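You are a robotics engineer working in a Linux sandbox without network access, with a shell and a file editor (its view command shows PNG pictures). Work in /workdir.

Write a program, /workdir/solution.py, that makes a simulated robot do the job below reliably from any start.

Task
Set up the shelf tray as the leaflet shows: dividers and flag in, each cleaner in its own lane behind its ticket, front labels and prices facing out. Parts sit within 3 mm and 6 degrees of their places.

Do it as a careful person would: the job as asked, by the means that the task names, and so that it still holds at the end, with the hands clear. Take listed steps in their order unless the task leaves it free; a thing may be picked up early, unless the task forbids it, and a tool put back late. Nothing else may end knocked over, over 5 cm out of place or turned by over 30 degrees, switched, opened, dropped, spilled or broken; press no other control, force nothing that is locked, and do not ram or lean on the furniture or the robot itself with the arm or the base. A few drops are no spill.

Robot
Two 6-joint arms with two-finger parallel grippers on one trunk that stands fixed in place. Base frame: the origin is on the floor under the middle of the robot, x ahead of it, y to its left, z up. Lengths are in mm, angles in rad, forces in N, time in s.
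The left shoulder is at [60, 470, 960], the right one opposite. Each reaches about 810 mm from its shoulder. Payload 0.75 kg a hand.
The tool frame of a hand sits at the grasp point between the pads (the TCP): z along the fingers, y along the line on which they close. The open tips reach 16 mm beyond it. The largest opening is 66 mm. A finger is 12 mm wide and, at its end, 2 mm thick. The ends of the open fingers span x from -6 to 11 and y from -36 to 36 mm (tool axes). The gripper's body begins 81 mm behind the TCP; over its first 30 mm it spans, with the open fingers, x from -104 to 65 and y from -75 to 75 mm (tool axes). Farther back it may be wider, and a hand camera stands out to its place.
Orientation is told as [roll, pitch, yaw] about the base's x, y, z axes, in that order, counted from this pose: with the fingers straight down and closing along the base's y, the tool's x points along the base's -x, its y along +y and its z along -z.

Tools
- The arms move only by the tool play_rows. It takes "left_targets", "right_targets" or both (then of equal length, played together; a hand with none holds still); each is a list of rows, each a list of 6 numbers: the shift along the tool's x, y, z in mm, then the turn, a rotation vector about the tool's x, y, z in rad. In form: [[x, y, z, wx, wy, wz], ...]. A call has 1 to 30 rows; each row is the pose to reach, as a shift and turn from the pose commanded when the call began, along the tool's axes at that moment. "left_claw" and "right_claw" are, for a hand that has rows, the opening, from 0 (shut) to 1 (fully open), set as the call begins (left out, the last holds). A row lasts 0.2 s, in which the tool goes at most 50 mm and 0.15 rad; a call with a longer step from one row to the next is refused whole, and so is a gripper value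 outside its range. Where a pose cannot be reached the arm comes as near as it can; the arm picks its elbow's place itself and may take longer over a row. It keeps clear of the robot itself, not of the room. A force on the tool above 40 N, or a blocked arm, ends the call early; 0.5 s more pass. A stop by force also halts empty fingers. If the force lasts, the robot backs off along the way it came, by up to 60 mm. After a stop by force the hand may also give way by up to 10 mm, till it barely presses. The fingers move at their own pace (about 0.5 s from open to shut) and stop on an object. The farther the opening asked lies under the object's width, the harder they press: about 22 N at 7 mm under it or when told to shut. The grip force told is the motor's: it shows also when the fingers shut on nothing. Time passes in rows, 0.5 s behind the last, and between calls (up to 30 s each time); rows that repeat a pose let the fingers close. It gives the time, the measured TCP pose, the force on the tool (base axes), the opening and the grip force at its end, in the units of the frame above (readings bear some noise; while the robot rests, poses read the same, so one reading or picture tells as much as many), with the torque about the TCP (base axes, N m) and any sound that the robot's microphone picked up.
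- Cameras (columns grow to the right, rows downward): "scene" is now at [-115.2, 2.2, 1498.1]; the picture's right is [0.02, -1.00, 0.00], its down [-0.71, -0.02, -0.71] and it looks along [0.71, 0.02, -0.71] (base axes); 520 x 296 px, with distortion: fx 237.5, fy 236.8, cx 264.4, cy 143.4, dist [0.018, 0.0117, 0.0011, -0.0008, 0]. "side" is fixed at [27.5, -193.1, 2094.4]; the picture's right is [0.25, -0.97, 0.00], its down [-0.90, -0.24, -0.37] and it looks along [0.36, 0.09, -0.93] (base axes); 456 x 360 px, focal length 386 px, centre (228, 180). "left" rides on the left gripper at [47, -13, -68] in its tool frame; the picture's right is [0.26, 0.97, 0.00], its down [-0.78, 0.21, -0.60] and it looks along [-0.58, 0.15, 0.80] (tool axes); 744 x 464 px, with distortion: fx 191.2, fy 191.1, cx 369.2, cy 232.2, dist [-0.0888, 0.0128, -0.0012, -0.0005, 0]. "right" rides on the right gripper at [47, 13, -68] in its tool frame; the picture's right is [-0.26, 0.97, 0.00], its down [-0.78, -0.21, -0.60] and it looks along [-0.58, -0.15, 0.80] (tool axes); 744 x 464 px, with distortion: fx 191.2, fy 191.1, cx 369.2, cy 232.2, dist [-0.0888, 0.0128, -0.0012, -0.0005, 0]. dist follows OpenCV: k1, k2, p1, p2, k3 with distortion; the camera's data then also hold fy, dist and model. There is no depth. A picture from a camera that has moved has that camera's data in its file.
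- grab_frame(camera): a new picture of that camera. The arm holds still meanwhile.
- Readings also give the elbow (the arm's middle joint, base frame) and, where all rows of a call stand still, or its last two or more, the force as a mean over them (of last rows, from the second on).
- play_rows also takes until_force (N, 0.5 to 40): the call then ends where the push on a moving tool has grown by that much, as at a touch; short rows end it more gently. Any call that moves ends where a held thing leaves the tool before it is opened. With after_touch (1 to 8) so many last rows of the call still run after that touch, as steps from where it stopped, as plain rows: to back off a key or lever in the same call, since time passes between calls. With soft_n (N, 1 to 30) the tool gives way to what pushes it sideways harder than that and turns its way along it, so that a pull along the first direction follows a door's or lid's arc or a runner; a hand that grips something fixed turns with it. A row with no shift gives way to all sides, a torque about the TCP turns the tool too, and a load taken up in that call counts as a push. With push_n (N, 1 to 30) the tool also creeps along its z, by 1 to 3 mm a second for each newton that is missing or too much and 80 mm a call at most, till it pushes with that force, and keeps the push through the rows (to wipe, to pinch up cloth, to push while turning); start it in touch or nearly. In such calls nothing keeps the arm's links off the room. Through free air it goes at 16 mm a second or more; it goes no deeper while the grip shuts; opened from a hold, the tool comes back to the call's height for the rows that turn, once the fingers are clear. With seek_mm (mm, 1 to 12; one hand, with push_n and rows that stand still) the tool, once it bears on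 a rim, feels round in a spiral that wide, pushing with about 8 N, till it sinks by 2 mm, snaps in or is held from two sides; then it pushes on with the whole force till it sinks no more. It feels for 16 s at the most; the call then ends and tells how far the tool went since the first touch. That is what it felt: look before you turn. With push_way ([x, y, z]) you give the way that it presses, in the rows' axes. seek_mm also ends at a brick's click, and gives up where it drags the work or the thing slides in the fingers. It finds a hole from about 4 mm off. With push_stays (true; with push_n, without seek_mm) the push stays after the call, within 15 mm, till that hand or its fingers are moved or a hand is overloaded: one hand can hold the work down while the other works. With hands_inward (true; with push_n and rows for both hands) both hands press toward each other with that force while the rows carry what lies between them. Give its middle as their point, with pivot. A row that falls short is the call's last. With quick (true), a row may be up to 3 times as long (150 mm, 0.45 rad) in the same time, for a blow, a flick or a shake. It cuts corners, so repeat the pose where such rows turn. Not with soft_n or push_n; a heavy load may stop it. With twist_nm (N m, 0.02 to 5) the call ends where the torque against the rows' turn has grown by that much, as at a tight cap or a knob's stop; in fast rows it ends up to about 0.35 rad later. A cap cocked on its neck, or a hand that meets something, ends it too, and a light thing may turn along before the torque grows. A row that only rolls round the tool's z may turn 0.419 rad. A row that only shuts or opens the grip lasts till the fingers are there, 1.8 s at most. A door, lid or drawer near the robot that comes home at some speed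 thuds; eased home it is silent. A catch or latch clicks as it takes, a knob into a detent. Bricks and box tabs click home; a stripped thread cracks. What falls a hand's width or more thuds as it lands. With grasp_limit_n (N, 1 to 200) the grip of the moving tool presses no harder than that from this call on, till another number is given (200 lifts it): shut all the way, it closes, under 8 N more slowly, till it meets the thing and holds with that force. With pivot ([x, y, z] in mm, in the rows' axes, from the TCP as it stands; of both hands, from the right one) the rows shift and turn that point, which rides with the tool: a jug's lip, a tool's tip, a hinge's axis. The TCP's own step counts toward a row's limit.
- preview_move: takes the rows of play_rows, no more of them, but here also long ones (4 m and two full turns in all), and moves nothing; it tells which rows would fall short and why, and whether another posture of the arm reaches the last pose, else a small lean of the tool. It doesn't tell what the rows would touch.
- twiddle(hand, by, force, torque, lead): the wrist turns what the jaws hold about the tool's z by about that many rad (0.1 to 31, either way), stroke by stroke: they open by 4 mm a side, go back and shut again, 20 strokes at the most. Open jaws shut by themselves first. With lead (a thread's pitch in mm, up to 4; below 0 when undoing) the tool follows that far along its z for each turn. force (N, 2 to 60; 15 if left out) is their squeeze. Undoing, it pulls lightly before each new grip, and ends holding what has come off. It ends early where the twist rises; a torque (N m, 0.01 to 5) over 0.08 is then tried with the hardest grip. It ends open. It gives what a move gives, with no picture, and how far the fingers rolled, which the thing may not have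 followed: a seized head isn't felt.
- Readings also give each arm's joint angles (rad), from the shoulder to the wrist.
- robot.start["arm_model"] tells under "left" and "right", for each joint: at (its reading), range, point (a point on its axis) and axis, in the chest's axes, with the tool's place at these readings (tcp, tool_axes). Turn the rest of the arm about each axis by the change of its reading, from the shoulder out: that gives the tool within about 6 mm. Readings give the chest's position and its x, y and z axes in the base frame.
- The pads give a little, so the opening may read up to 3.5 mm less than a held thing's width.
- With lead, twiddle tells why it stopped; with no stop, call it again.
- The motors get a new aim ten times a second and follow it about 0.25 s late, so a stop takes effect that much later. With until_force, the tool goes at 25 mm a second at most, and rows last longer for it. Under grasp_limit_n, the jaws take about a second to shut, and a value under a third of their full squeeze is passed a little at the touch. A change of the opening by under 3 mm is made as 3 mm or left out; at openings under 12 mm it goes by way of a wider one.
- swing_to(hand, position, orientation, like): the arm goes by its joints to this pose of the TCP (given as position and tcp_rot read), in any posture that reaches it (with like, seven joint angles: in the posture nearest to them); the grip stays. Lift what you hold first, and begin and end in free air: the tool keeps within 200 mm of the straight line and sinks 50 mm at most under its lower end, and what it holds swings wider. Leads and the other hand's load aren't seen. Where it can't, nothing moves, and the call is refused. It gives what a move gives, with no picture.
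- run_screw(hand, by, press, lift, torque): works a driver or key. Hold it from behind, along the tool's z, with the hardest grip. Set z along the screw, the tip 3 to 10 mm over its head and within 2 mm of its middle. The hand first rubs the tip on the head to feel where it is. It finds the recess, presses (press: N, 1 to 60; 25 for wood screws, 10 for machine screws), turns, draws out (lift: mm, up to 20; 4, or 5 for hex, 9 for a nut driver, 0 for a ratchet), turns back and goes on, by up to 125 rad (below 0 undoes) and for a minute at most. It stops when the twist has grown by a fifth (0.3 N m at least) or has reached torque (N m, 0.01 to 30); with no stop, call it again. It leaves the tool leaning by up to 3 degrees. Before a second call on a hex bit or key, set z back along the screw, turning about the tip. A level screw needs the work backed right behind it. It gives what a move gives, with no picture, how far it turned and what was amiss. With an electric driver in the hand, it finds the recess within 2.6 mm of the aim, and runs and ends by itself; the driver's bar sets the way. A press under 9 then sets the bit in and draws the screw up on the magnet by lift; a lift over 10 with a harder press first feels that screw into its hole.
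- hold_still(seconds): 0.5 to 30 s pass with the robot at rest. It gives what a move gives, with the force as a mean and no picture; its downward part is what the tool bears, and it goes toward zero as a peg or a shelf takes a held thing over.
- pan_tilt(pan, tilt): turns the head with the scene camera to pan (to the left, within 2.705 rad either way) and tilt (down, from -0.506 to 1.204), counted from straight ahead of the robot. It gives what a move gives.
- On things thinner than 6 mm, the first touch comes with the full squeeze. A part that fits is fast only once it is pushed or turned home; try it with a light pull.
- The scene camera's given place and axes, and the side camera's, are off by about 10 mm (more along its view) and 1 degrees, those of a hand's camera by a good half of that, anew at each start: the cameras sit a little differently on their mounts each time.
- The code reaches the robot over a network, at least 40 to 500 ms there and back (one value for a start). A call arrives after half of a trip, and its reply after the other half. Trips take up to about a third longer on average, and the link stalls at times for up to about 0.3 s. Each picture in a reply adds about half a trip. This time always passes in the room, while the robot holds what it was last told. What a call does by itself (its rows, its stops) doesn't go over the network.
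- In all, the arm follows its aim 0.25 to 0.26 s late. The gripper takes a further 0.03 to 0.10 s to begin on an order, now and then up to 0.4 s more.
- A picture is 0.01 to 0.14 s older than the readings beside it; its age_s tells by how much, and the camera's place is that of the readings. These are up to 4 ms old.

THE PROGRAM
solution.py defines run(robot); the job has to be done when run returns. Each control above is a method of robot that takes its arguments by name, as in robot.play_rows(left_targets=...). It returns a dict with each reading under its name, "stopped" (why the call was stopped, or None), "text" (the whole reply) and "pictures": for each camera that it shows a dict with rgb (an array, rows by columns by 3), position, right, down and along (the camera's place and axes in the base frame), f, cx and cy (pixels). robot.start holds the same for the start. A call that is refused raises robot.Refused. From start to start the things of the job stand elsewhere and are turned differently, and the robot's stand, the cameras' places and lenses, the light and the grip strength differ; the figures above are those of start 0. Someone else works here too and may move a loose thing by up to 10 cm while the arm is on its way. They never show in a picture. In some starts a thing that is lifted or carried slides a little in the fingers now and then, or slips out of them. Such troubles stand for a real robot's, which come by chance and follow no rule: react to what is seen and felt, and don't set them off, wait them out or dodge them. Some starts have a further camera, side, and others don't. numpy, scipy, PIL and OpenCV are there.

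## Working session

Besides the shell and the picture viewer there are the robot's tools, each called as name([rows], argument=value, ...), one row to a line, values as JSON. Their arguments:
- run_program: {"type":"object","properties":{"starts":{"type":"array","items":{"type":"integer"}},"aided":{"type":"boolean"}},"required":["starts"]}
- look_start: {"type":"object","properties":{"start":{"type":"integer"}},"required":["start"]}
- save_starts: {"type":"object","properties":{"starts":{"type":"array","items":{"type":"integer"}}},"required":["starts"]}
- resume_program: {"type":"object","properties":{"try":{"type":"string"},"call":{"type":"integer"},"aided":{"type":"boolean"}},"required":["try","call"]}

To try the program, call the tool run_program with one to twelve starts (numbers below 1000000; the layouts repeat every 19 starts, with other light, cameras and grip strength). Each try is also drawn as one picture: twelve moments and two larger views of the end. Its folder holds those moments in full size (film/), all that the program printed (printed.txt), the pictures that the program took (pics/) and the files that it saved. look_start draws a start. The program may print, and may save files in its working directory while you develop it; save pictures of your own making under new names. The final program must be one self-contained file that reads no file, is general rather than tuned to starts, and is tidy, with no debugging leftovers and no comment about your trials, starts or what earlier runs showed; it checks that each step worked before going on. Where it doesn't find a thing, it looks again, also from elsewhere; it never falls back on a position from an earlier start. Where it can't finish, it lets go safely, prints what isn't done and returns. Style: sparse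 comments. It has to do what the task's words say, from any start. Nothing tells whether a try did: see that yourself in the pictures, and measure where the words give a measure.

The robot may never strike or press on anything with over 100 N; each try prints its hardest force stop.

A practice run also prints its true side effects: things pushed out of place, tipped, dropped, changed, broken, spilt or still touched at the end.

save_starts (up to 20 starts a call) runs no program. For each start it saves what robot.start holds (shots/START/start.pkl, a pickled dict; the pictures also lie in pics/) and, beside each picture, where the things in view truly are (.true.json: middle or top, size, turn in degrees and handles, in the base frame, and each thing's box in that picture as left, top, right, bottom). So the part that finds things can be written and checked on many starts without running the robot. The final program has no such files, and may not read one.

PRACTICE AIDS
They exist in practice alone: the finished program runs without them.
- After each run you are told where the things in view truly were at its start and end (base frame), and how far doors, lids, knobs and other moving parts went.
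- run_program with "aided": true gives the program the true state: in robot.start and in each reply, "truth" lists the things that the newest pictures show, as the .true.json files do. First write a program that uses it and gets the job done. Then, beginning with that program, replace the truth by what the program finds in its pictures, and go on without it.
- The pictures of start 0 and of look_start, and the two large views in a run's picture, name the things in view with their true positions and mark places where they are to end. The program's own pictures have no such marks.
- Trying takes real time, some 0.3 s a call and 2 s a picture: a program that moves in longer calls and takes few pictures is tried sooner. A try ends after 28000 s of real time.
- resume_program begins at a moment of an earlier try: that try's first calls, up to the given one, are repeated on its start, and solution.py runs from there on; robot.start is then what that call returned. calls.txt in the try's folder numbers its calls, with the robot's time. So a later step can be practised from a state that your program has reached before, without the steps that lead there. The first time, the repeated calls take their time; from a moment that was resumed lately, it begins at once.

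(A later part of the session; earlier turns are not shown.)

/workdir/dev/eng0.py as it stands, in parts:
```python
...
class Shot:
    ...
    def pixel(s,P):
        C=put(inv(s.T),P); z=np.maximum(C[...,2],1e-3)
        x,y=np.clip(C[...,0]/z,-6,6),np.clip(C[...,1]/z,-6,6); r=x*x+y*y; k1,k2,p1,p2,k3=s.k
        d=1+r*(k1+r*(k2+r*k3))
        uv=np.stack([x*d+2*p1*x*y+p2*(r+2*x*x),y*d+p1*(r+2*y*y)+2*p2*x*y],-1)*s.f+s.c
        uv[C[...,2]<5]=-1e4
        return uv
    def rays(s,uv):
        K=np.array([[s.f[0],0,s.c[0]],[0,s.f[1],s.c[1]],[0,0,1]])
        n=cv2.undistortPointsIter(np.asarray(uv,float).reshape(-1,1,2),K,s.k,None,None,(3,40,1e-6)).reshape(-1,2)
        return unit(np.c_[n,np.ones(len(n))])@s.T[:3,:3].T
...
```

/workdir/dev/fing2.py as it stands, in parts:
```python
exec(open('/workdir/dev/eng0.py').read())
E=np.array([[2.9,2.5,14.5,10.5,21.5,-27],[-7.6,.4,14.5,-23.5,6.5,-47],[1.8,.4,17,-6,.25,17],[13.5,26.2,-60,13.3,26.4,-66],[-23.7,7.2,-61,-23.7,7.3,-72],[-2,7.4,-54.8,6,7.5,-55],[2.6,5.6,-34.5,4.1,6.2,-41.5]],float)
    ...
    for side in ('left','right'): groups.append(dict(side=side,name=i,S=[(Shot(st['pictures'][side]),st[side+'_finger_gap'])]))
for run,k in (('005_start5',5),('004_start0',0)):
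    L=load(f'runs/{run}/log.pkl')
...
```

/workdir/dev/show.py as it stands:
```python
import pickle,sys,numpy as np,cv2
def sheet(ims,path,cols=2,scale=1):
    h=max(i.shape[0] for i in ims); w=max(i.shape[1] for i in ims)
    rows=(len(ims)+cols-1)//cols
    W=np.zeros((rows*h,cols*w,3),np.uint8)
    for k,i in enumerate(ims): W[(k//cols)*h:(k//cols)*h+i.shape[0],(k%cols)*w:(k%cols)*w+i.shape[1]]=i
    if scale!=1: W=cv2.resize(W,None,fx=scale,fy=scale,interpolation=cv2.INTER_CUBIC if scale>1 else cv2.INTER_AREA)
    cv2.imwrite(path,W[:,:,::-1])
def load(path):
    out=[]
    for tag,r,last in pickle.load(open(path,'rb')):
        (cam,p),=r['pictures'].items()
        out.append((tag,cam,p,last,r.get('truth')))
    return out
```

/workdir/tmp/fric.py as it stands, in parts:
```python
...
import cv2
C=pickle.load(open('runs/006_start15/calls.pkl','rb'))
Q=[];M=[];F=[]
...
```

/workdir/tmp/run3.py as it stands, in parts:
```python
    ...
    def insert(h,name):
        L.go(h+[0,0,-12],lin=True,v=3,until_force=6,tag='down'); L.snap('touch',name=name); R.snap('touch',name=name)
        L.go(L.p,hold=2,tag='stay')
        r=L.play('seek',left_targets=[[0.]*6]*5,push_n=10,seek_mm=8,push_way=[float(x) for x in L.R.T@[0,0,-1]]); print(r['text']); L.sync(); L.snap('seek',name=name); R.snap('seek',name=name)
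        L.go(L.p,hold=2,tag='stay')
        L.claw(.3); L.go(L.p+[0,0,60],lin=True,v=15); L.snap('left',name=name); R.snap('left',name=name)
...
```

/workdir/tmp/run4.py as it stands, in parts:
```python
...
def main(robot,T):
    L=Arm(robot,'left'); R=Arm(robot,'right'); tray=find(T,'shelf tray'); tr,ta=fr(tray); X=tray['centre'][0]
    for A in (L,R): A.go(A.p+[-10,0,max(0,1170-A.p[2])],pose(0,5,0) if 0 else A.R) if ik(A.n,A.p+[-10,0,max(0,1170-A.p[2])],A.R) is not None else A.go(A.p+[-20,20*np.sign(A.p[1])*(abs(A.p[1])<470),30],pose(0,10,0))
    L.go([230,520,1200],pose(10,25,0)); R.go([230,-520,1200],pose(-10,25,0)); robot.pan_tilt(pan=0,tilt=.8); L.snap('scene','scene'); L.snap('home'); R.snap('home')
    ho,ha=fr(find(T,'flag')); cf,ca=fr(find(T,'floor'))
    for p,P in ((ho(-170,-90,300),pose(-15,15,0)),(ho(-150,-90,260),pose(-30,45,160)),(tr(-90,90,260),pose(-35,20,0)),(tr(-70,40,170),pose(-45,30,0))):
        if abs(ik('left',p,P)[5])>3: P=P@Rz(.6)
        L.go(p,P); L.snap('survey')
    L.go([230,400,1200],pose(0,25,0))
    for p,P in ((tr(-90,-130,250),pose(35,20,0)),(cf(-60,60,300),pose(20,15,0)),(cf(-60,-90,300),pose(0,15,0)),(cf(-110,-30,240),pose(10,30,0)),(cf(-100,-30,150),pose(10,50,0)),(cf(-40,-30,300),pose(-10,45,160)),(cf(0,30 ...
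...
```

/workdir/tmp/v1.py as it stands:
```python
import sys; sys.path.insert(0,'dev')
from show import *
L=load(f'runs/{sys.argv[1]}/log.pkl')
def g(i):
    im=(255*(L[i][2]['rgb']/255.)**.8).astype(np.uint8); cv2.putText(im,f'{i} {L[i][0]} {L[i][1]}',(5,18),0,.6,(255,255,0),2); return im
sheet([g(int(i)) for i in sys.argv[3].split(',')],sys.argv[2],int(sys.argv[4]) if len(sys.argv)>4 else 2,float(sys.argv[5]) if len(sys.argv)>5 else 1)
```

View /workdir/tmp/a.png

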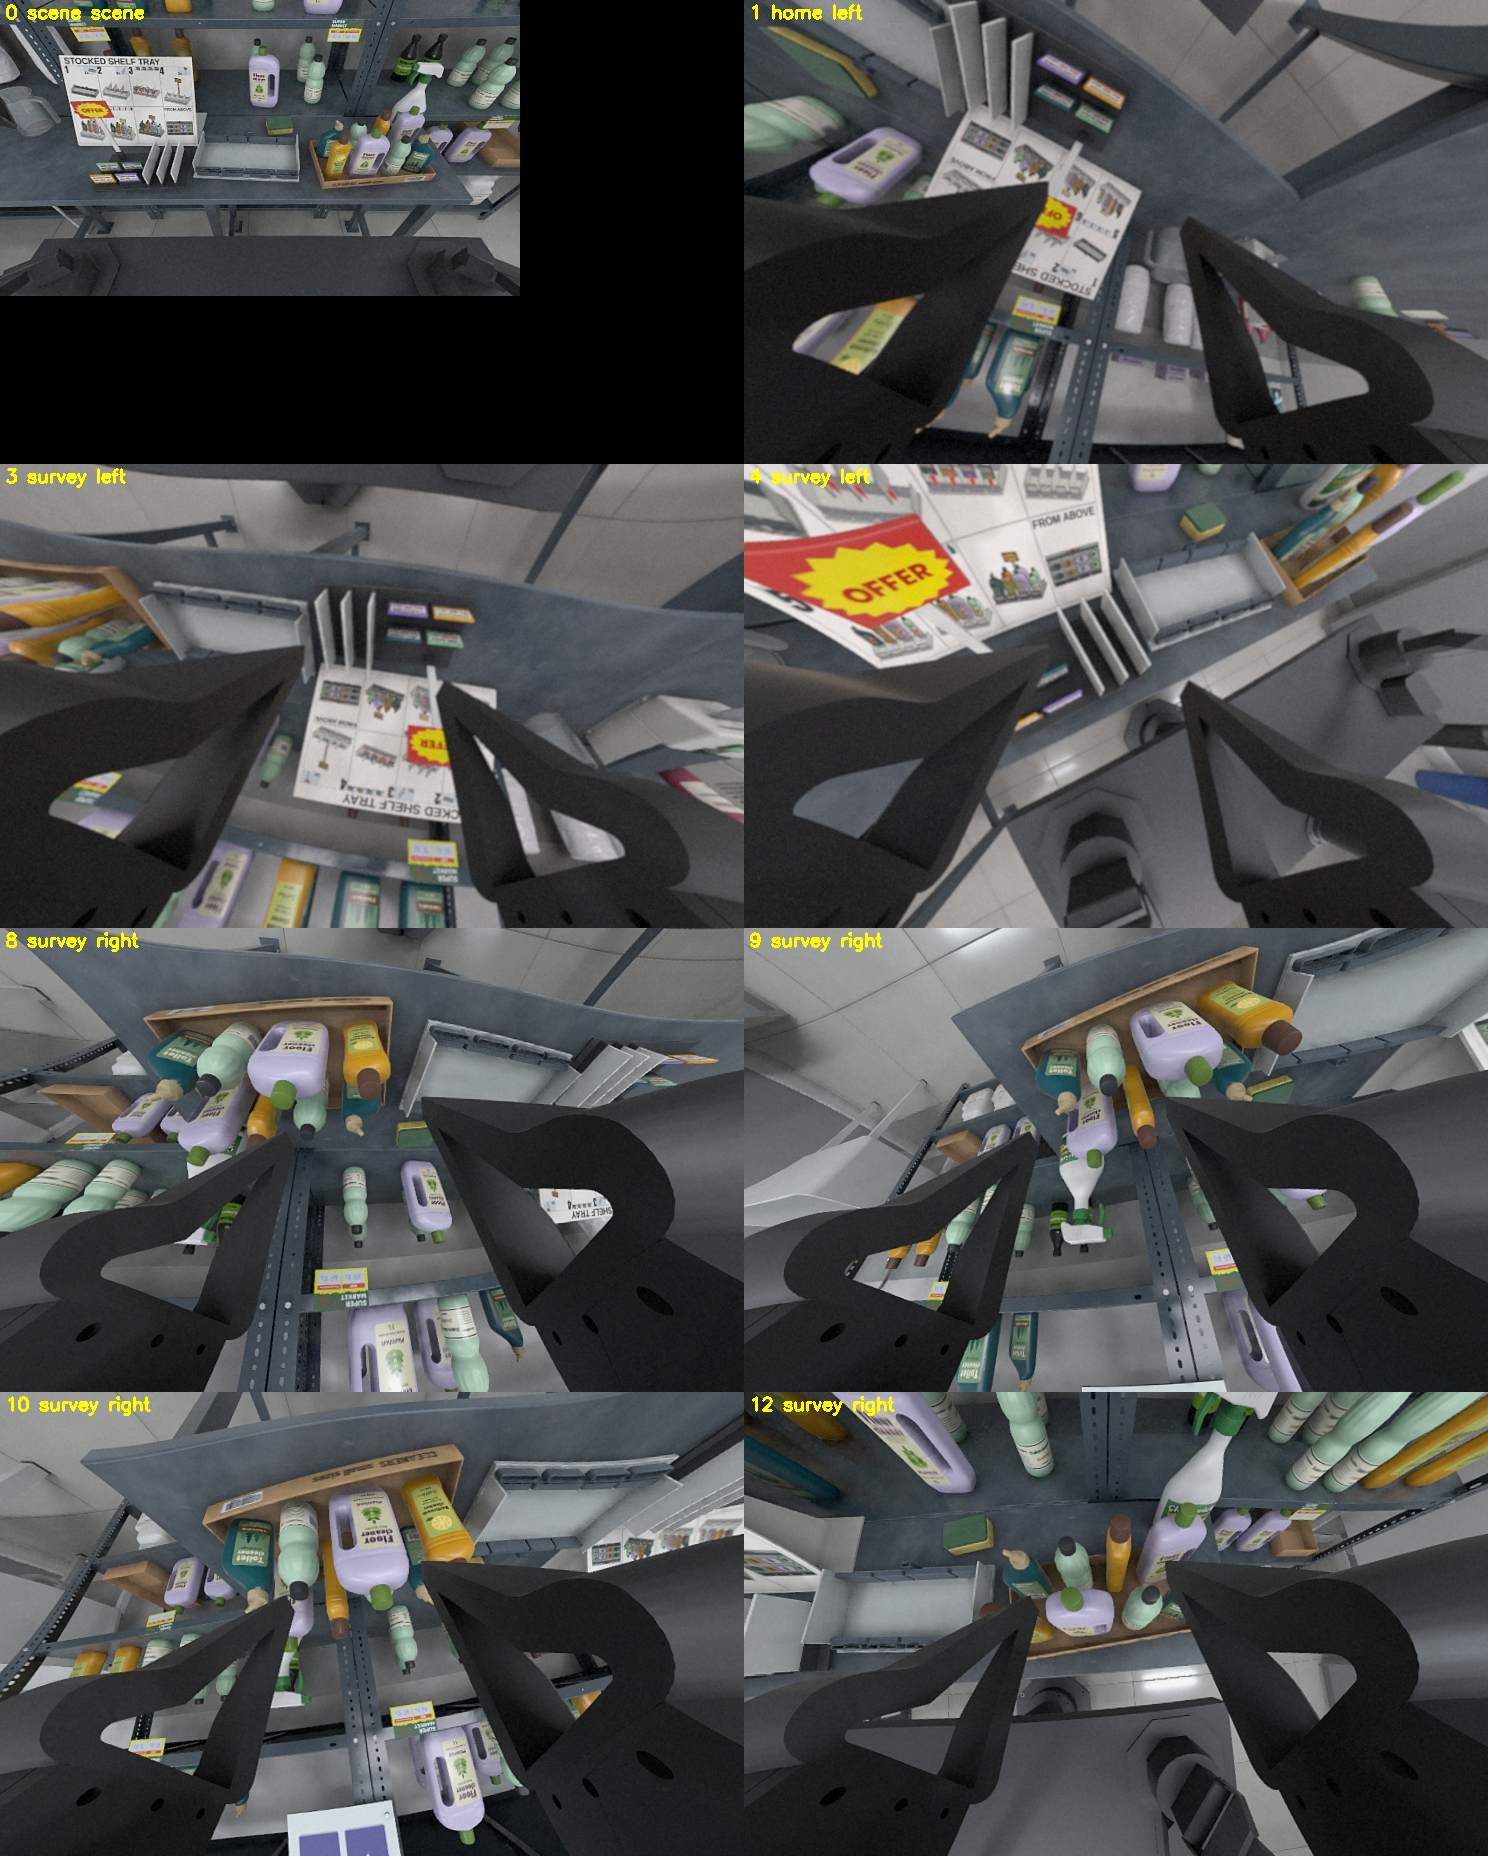

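```bash
cd /workdir; python3 tmp/v1.py 007_start12 tmp/a.png 16,20,21,27,31,32,42,43,49,54 2 0.8; cat > tmp/v2.py <<'E'
import sys; sys.path.insert(0,'dev')
from show import *
ims=[]
for run,idx in (('007_start7',range(19,31,2)),('007_start7',range(35,47,2)),('007_start5',range(19,31,2)),('007_start5',range(35,47,2))):
    L=load(f'runs/{run}/log.pkl')
    for i in idx: ims.append(np.ascontiguousarray((255*(L[i][2]['rgb'][0:340,250:490]/255.)**.8).astype(np.uint8)[::-1,::-1]))
sheet(ims,'tmp/b.png',6,1.1)
E
python3 tmp/v2.py
```

```text
(no output)
```

View /workdir/tmp/a.png

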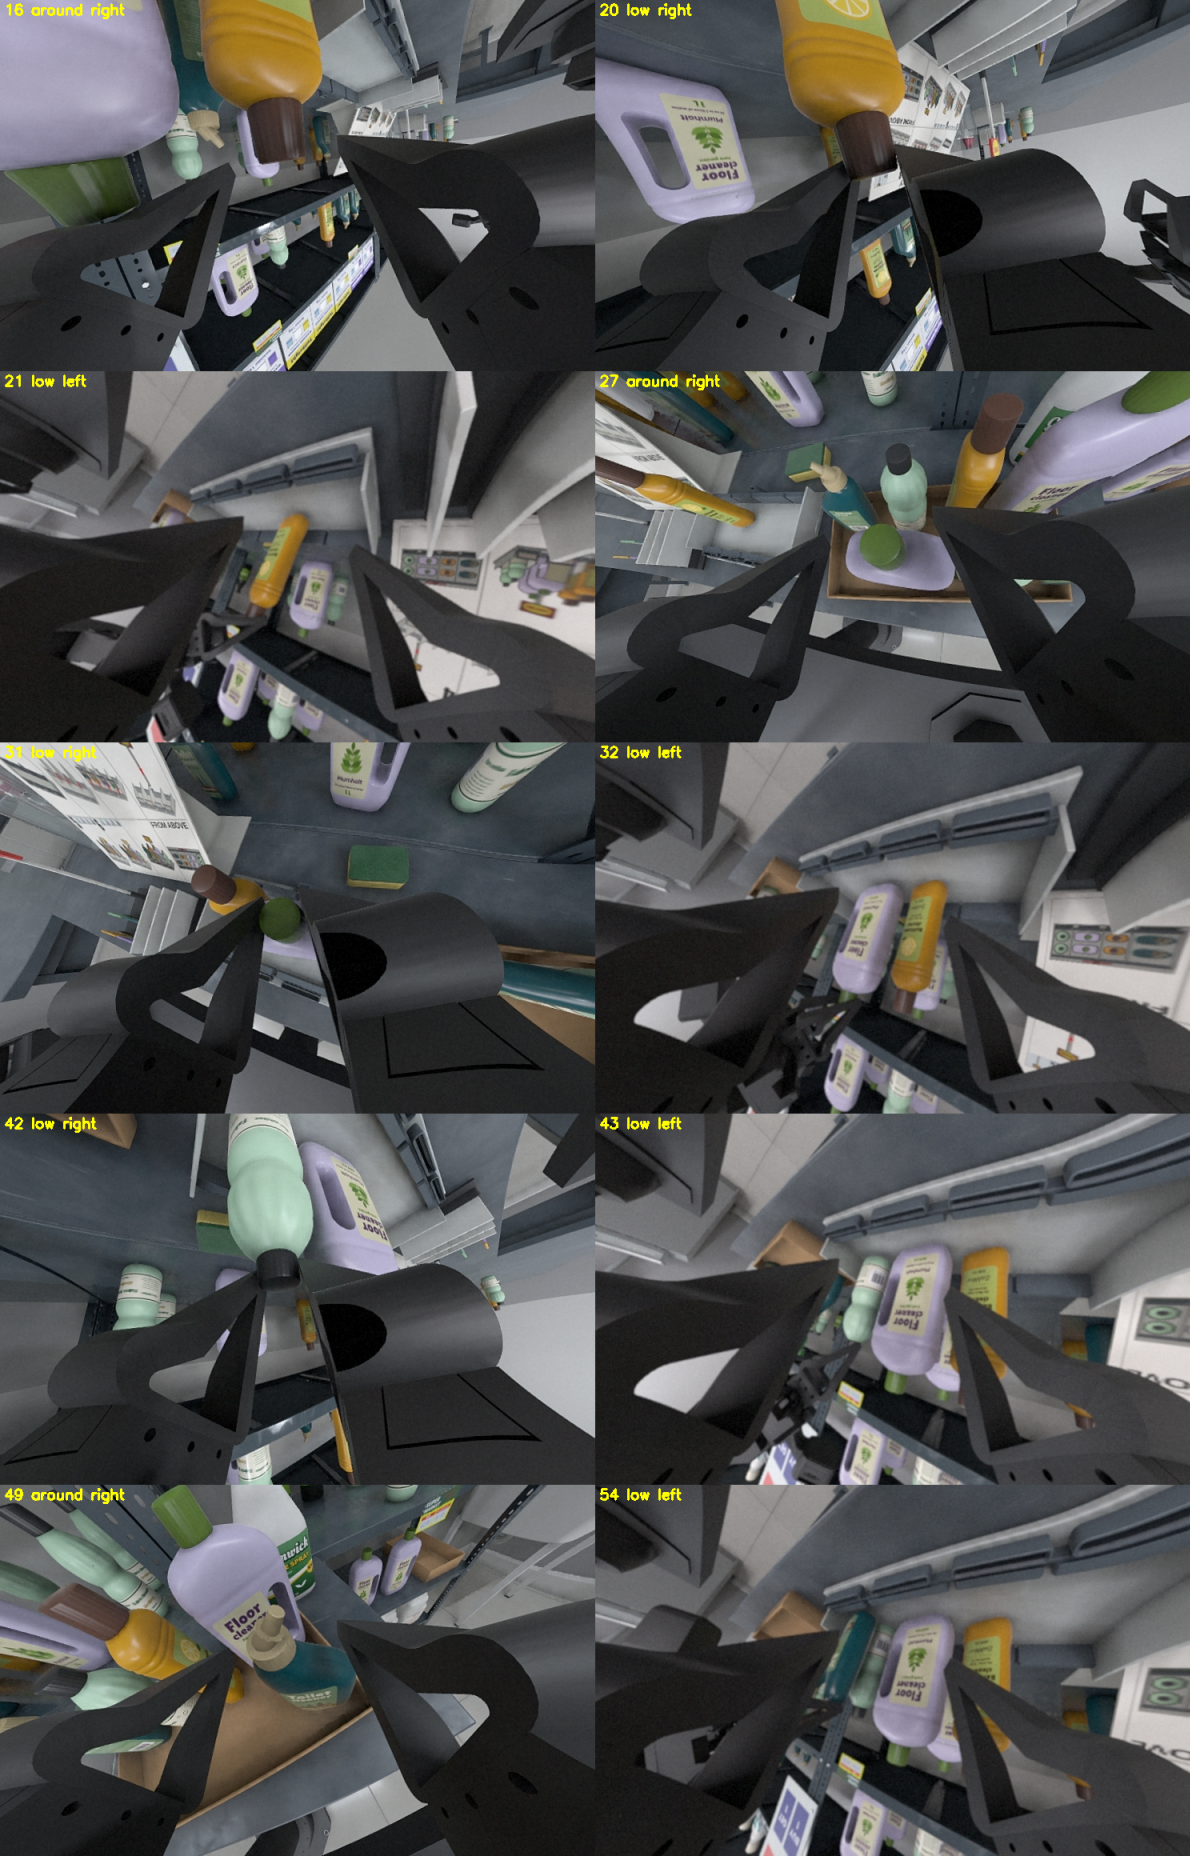

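View /workdir/tmp/b.png

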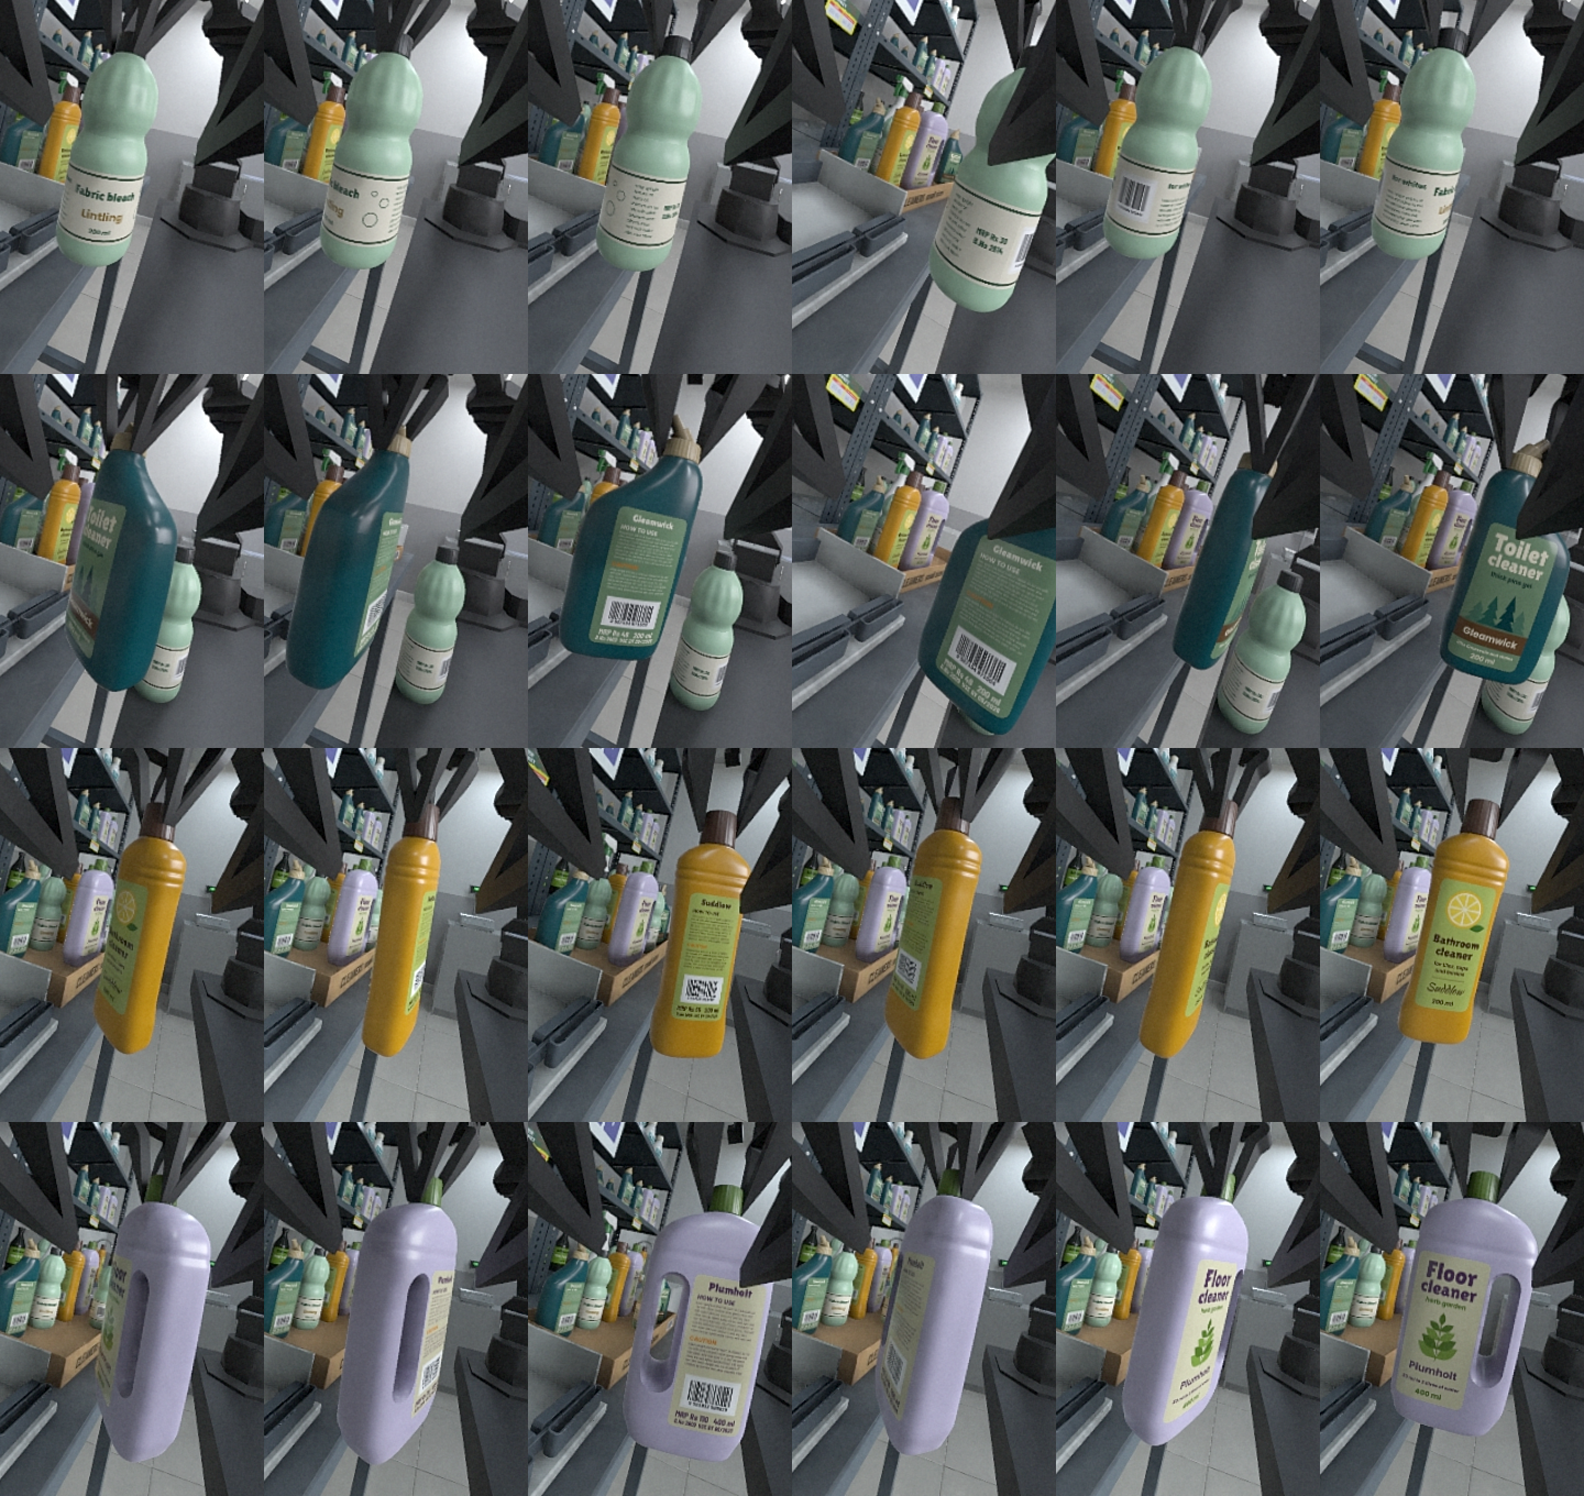

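```bash
cd /workdir
cat > src/a_geom.py <<'E'
"""Sets up the shelf tray: dividers, tickets, flag, then the back and the front row of cleaners.

All poses live in one Kalman filter, together with the errors of the arms and camera mounts. Pictures feed it
through edge fits of solid models; the free hand watches while the other one sets a thing down.
"""
import base64
import itertools
import zlib

import cv2
import numpy as np
from scipy.ndimage import gaussian_filter1d, maximum_filter1d
from scipy.spatial import ConvexHull

rad = np.radians
UP = np.array([0., 0., 1.])
RNG = np.random.default_rng(1)


# ---------------------------------------------------------------- geometry

def rot(v):
    return cv2.Rodrigues(np.asarray(v, float))[0]


def rotvec(R):
    w = np.array([R[2, 1] - R[1, 2], R[0, 2] - R[2, 0], R[1, 0] - R[0, 1]]) / 2
    s, c = np.linalg.norm(w), (np.trace(R) - 1) / 2
    if s < 1e-6:
        return w if c > 0 else cv2.Rodrigues(np.ascontiguousarray(R))[0].ravel()
    return w * np.arctan2(s, c) / s


def turn(axis, angle):
    i, j = (axis + 1) % 3, (axis + 2) % 3
    R = np.zeros(np.shape(angle) + (3, 3))
    R[..., axis, axis] = 1
    R[..., i, i] = R[..., j, j] = np.cos(angle)
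    R[..., j, i] = np.sin(angle)
    R[..., i, j] = -np.sin(angle)
    return R


def frame(p=(0, 0, 0), R=np.eye(3)):
    T = np.zeros(np.broadcast_shapes(np.shape(p)[:-1], R.shape[:-2]) + (4, 4))
    T[..., :3, :3], T[..., :3, 3], T[..., 3, 3] = R, p, 1
    return T


def inv(T):
    return np.linalg.inv(T)


def put(T, P):
    P = np.asarray(P, float)
    return P @ np.swapaxes(T[..., :3, :3], -1, -2) + (T[..., :3, 3] if P.ndim == 1 else T[..., None, :3, 3])


def step(x):
    return frame(x[:3], rot(x[3:]))


def unstep(T):
    return np.r_[T[:3, 3], rotvec(T[:3, :3])]


def adjoint(T):
    R = T[:3, :3]
    return np.block([[R, np.cross(T[:3, 3], R.T).T], [np.zeros((3, 3)), R]])


def norm(v):
    return np.linalg.norm(v, axis=-1)


def unit(v):
    return v / np.maximum(norm(v), 1e-12)[..., None]


def wrap(a):
    return (a + np.pi) % (2 * np.pi) - np.pi


def heading(T):
    return np.arctan2(T[1, 0] - T[0, 1], T[0, 0] + T[1, 1])


def lean(T):
    return np.arccos(np.clip(T[2, 2], -1, 1))


def upright(x, y, z, yaw=0.):
    return frame((x, y, z), turn(2, yaw))


def spread(mm, deg):
    return np.r_[np.broadcast_to(mm, 3), rad(np.broadcast_to(deg, 3))]


# ---------------------------------------------------------------- arm kinematics

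SHOULDER = {'left': np.array([60., 470, 960]), 'right': np.array([60., -470, 960])}
AXES = (2, 1, 1, 2, 1, 2)
LINKS = np.array([[0, 0, 0], [59.55, 0, 300], [0, 0, 300], [0, 0, 0], [0, 0, 0], [0, 0, 199.8]])
Q_LOW, Q_HIGH = np.array([-2.6, -1.5, .40, -2.7, .22, -2.95]), np.array([2.6, 1.15, 2.8, 2.7, 2.12, 2.95])
DOWN = np.diag([-1., 1, -1])


def chain(side, q):
    """Frames at the six joints, then the tool."""
    T, out = frame(SHOULDER[side]), []
    for k, (axis, link) in enumerate(zip(AXES, LINKS)):
        T = T @ frame(R=turn(axis, q[..., k]))
        out.append(T)
        T = T @ frame(link)
    return out + [T]


def joints(side, T):
    """Joint angles for tool poses; NaN beyond reach."""
    w = T[..., :3, 3] - T[..., :3, 2] * LINKS[5, 2] - SHOULDER[side]
    upper, fore, crank = norm(LINKS[1]), LINKS[2, 2], np.arctan2(LINKS[1, 0], LINKS[1, 2])
    c = (norm(w) ** 2 - upper ** 2 - fore ** 2) / (2 * upper * fore)
    bend = np.arccos(np.where(np.abs(c) <= 1, c, np.nan))
    yaw = np.arctan2(w[..., 1], w[..., 0])
    rise = np.arctan2(norm(w[..., :2]), w[..., 2]) - np.arctan2(fore * np.sin(bend), upper + fore * np.cos(bend))
    M = turn(1, -rise - bend) @ turn(2, -yaw) @ T[..., :3, :3]
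    return np.stack([yaw, rise - crank, bend + crank, np.arctan2(M[..., 1, 2], M[..., 0, 2]),
                     np.arccos(np.clip(M[..., 2, 2], -1, 1)), np.arctan2(M[..., 2, 1], -M[..., 2, 0])], -1)


def slack(q):
    """Distance to the nearest joint limit; negative beyond it."""
    return np.nan_to_num(np.minimum(q - Q_LOW, Q_HIGH - q).min(-1), nan=-1)


def attitude(azimuth, tilt, roll=0.):
    return turn(2, azimuth) @ turn(1, -tilt) @ DOWN @ turn(2, roll)
E
cat > src/b_solid.py <<'E'


# ---------------------------------------------------------------- solids

class Shape:
    """Union of convex pieces, each given as (corner points, colour)."""

    def __init__(self, pieces):
        self.corners = np.vstack([p for p, _ in pieces]).astype(float)
        self.colours = np.array([c for _, c in pieces], float)
        self.low, self.high = self.corners.min(0), self.corners.max(0)
        self.middle, self.radius = (self.low + self.high) / 2, norm(self.high - self.low) / 2
        self.pieces, ends, faces, owner, first = [], [], [], [], 0
        for n, (points, _) in enumerate(pieces):
            hull = ConvexHull(points)
            E = hull.equations
            i, k = np.nonzero(hull.neighbors > np.arange(len(E))[:, None])
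            j = hull.neighbors[i, k]
            bent = (E[i, :3] * E[j, :3]).sum(1) < 1 - 1e-7
            i, j, k = i[bent], j[bent], k[bent]
            ends.append(first + np.c_[hull.simplices[i, (k + 1) % 3], hull.simplices[i, (k + 2) % 3]])
            faces.append(np.stack([E[i], E[j]], 1))
            owner.append(np.full(len(i), n))
            self.pieces.append((np.unique(E.round(5), axis=0), hull.min_bound, hull.max_bound))
            first += len(points)
        self.ends, self.faces, self.owner = np.vstack(ends), np.vstack(faces), np.concatenate(owner)

    def outline(self, eye):
        """Edges on the outline of a piece as seen from eye, with their outward directions."""
        front = self.faces[..., :3] @ eye + self.faces[..., 3] > 0
        k = np.flatnonzero(front[:, 0] != front[:, 1])
        A, B = self.corners[self.ends[k, 0]], self.corners[self.ends[k, 1]]
        out = unit(np.cross(A - eye, B - A))
        return k, A, B, out * np.sign((out * self.faces[k, :, :3].sum(1)).sum(1))[:, None]

    def cast(self, eye, rays):
        """Distance to the first hit of each ray, and the piece that it hits."""
        depth, hit = np.full(len(rays), np.inf), np.full(len(rays), -1)
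        slope = 1 / np.where(np.abs(rays) < 1e-9, 1e-9, rays)

        def through(low, high, i):
            a, b = (low - eye) * slope[i], (high - eye) * slope[i]
            return i[np.maximum(a, b).min(1) > np.maximum(np.minimum(a, b).max(1), 0)]

        near = through(self.low, self.high, np.arange(len(rays)))
        for n, (planes, low, high) in enumerate(self.pieces if len(near) else ()):
            i = through(low, high, near)
            if len(i):
                along = rays[i] @ planes[:, :3].T
                t = -(planes[:, :3] @ eye + planes[:, 3]) / np.where(along == 0, 1e-12, along)
                enter = np.where(along < 0, t, 0).max(1)
                ok = (enter < np.where(along >= 0, t, np.inf).min(1)) & (enter < depth[i])
                depth[i[ok]], hit[i[ok]] = enter[ok], n
        return depth, hit

    def distance(self, P, most):
        """Lower bound on the distance of each point, capped at most."""
        d = np.full(len(P), float(most))
        near = np.flatnonzero(((P > self.low - most) & (P < self.high + most)).all(1))
        Q = P[near]
        for planes, low, high in self.pieces if len(near) else ():
            boxed = norm(np.maximum(np.maximum(low - Q, Q - high), 0))
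            i = np.flatnonzero(boxed < most)
            inside = (Q[i] @ planes[:, :3].T + planes[:, 3]).max(1)
            d[near[i]] = np.minimum(d[near[i]], np.where(boxed[i] > 0, np.maximum(inside, boxed[i]), inside))
        return d

    def skin(self, pitch):
        """Points spread over the surface."""
        found, first = [], 0
        for n in range(len(self.pieces)):
            V = self.corners[np.unique(self.ends[self.owner == n])]
            for a, b, c in V[ConvexHull(V).simplices]:
                m = int(max(norm(a - b), norm(b - c), norm(c - a)) / pitch * 2) + 1
                s, t = np.triu_indices(m + 1)
                found.append(a + np.outer(s, b - a) / m + np.outer(m - t, c - a) / m)
        P = np.vstack(found)
        P = P[np.argsort(-norm(P - self.middle))]
        return P[np.unique(np.floor(P / pitch), axis=0, return_index=True)[1]]


def box(x, y, z, colour):
    return np.array(list(itertools.product(x, y, z)), float), colour


def ring(z, depth, width, y, power, n=32):
    a = np.arange(n) * 2 * np.pi / n
    c, s = np.cos(a), np.sin(a)
    r = (np.abs(c) ** power + np.abs(s) ** power) ** (-1 / power)
    return np.c_[depth * r * c, y + width * r * s, np.full(n, z)]


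def loft(rows, colour):
    rings = [ring(*row) for row in rows]
    return [(np.vstack(pair), colour) for pair in zip(rings, rings[1:])]
E
cat > tmp/col.py <<'E'
exec(open('dev/eng0.py').read())
for run in ('004_start0','005_start5','006_start15','006_start17','007_start5','007_start7','007_start12'):
    L=load(f'runs/{run}/log.pkl'); out={}
    for tag,cam,p,last,tr in L:
        t=[t for t in tr or [] if t['name']=='shelf tray']
        if not t: continue
        t=t[0]; s=Shot(p); T=upright(*t['centre'][:2],876,rad(t['yaw']+90))
        P=put(T,[(u,v,12) for u in np.linspace(-30,30,5) for v in np.linspace(-120,120,15)]); uv=s.pixel(P); ok=s.inside(uv)&((uv[:,1]<190)|(cam=='scene'))
        if ok.sum()>30:
            i=uv[ok].round().astype(int); c=s.col[i[:,1],i[:,0]]; c=c[c.sum(1)>=np.percentile(c.sum(1),50)]
            px=s.col[::4,::4].reshape(-1,3); g=px.mean(1); sat=np.ptp(px,axis=1)/(g+1); b=px[(g>np.percentile(g,70))&(sat<.3)&(px.max(1)<250)]
            out.setdefault(cam,[]).append((np.median(c,0).astype(int),np.median(b,0).astype(int),int(np.percentile(g,90))))
    for k,v in out.items(): print(run,k,' '.join(f'{a}/{b}/{c}' for a,b,c in v[::max(1,len(v)//4)][:4]))
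E
python3 tmp/col.py
```

```text
004_start0 left [166 176 180]/[172 177 179]/209 [145 153 158]/[129 132 134]/140 [166 175 181]/[190 187 183]/220 [180 189 195]/[174 179 179]/201
004_start0 side [156 166 175]/[160 162 161]/175 [161 172 182]/[164 163 161]/175
004_start0 scene [164 173 179]/[153 154 152]/171 [170 180 186]/[159 159 156]/177
004_start0 right [182 196 203]/[162 170 170]/184 [182 195 203]/[163 170 171]/182 [168 179 184]/[163 170 174]/178
005_start5 scene [115 128 136]/[100 109 111]/128 [115 128 136]/[88 95 98]/108
005_start5 left [120 130 132]/[116 122 122]/125 [126 137 140]/[120 127 129]/132 [125 134 137]/[126 132 132]/146 [139 150 153]/[137 147 149]/171
006_start15 left [144 149 155]/[128 132 136]/147 [143 147 153]/[129 133 138]/144 [153 158 165]/[148 153 158]/159 [135 140 146]/[113 116 117]/131
006_start15 right [130 151 166]/[100 111 117]/127 [131 151 166]/[103 115 121]/130 [171 192 200]/[110 123 130]/141 [172 191 200]/[111 124 130]/142
006_start17 right [136 141 147]/[142 142 140]/155 [145 150 157]/[128 132 136]/148 [146 151 157]/[115 118 122]/138 [139 145 152]/[124 131 134]/143
006_start17 left [143 148 156]/[125 129 136]/145 [145 150 159]/[126 131 137]/147 [129 133 142]/[112 116 122]/131 [141 147 155]/[130 134 139]/144
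007_start5 scene [118 131 139]/[104 114 116]/135
007_start5 left [132 143 146]/[131 138 138]/142 [125 135 137]/[132 137 136]/148 [153 165 167]/[138 145 147]/169 [146 158 161]/[155 161 162]/195
007_start5 right [119 126 133]/[115 117 121]/128 [118 124 132]/[104 106 110]/116 [123 130 137]/[111 114 119]/123 [131 138 146]/[108 111 115]/123
007_start7 scene [139 145 147]/[121 125 122]/144
007_start7 left [138 145 149]/[121 124 125]/141 [143 150 155]/[131 137 138]/149 [140 147 152]/[129 134 135]/145 [140 148 151]/[136 140 141]/147
007_start7 right [138 144 150]/[108 110 113]/130 [139 145 151]/[119 122 124]/136 [133 139 145]/[134 136 139]/143 [133 139 145]/[118 121 123]/131
007_start12 scene [135 141 144]/[115 119 117]/138
007_start12 left [102 104 105]/[107 107 106]/119 [135 137 140]/[128 127 127]/137 [122 122 125]/[115 114 115]/128 [115 114 119]/[117 117 118]/131
007_start12 right [143 150 153]/[103 105 106]/117 [131 138 142]/[112 117 117]/128 [135 142 145]/[120 131 127]/139 [135 136 150]/[124 130 131]/138
```

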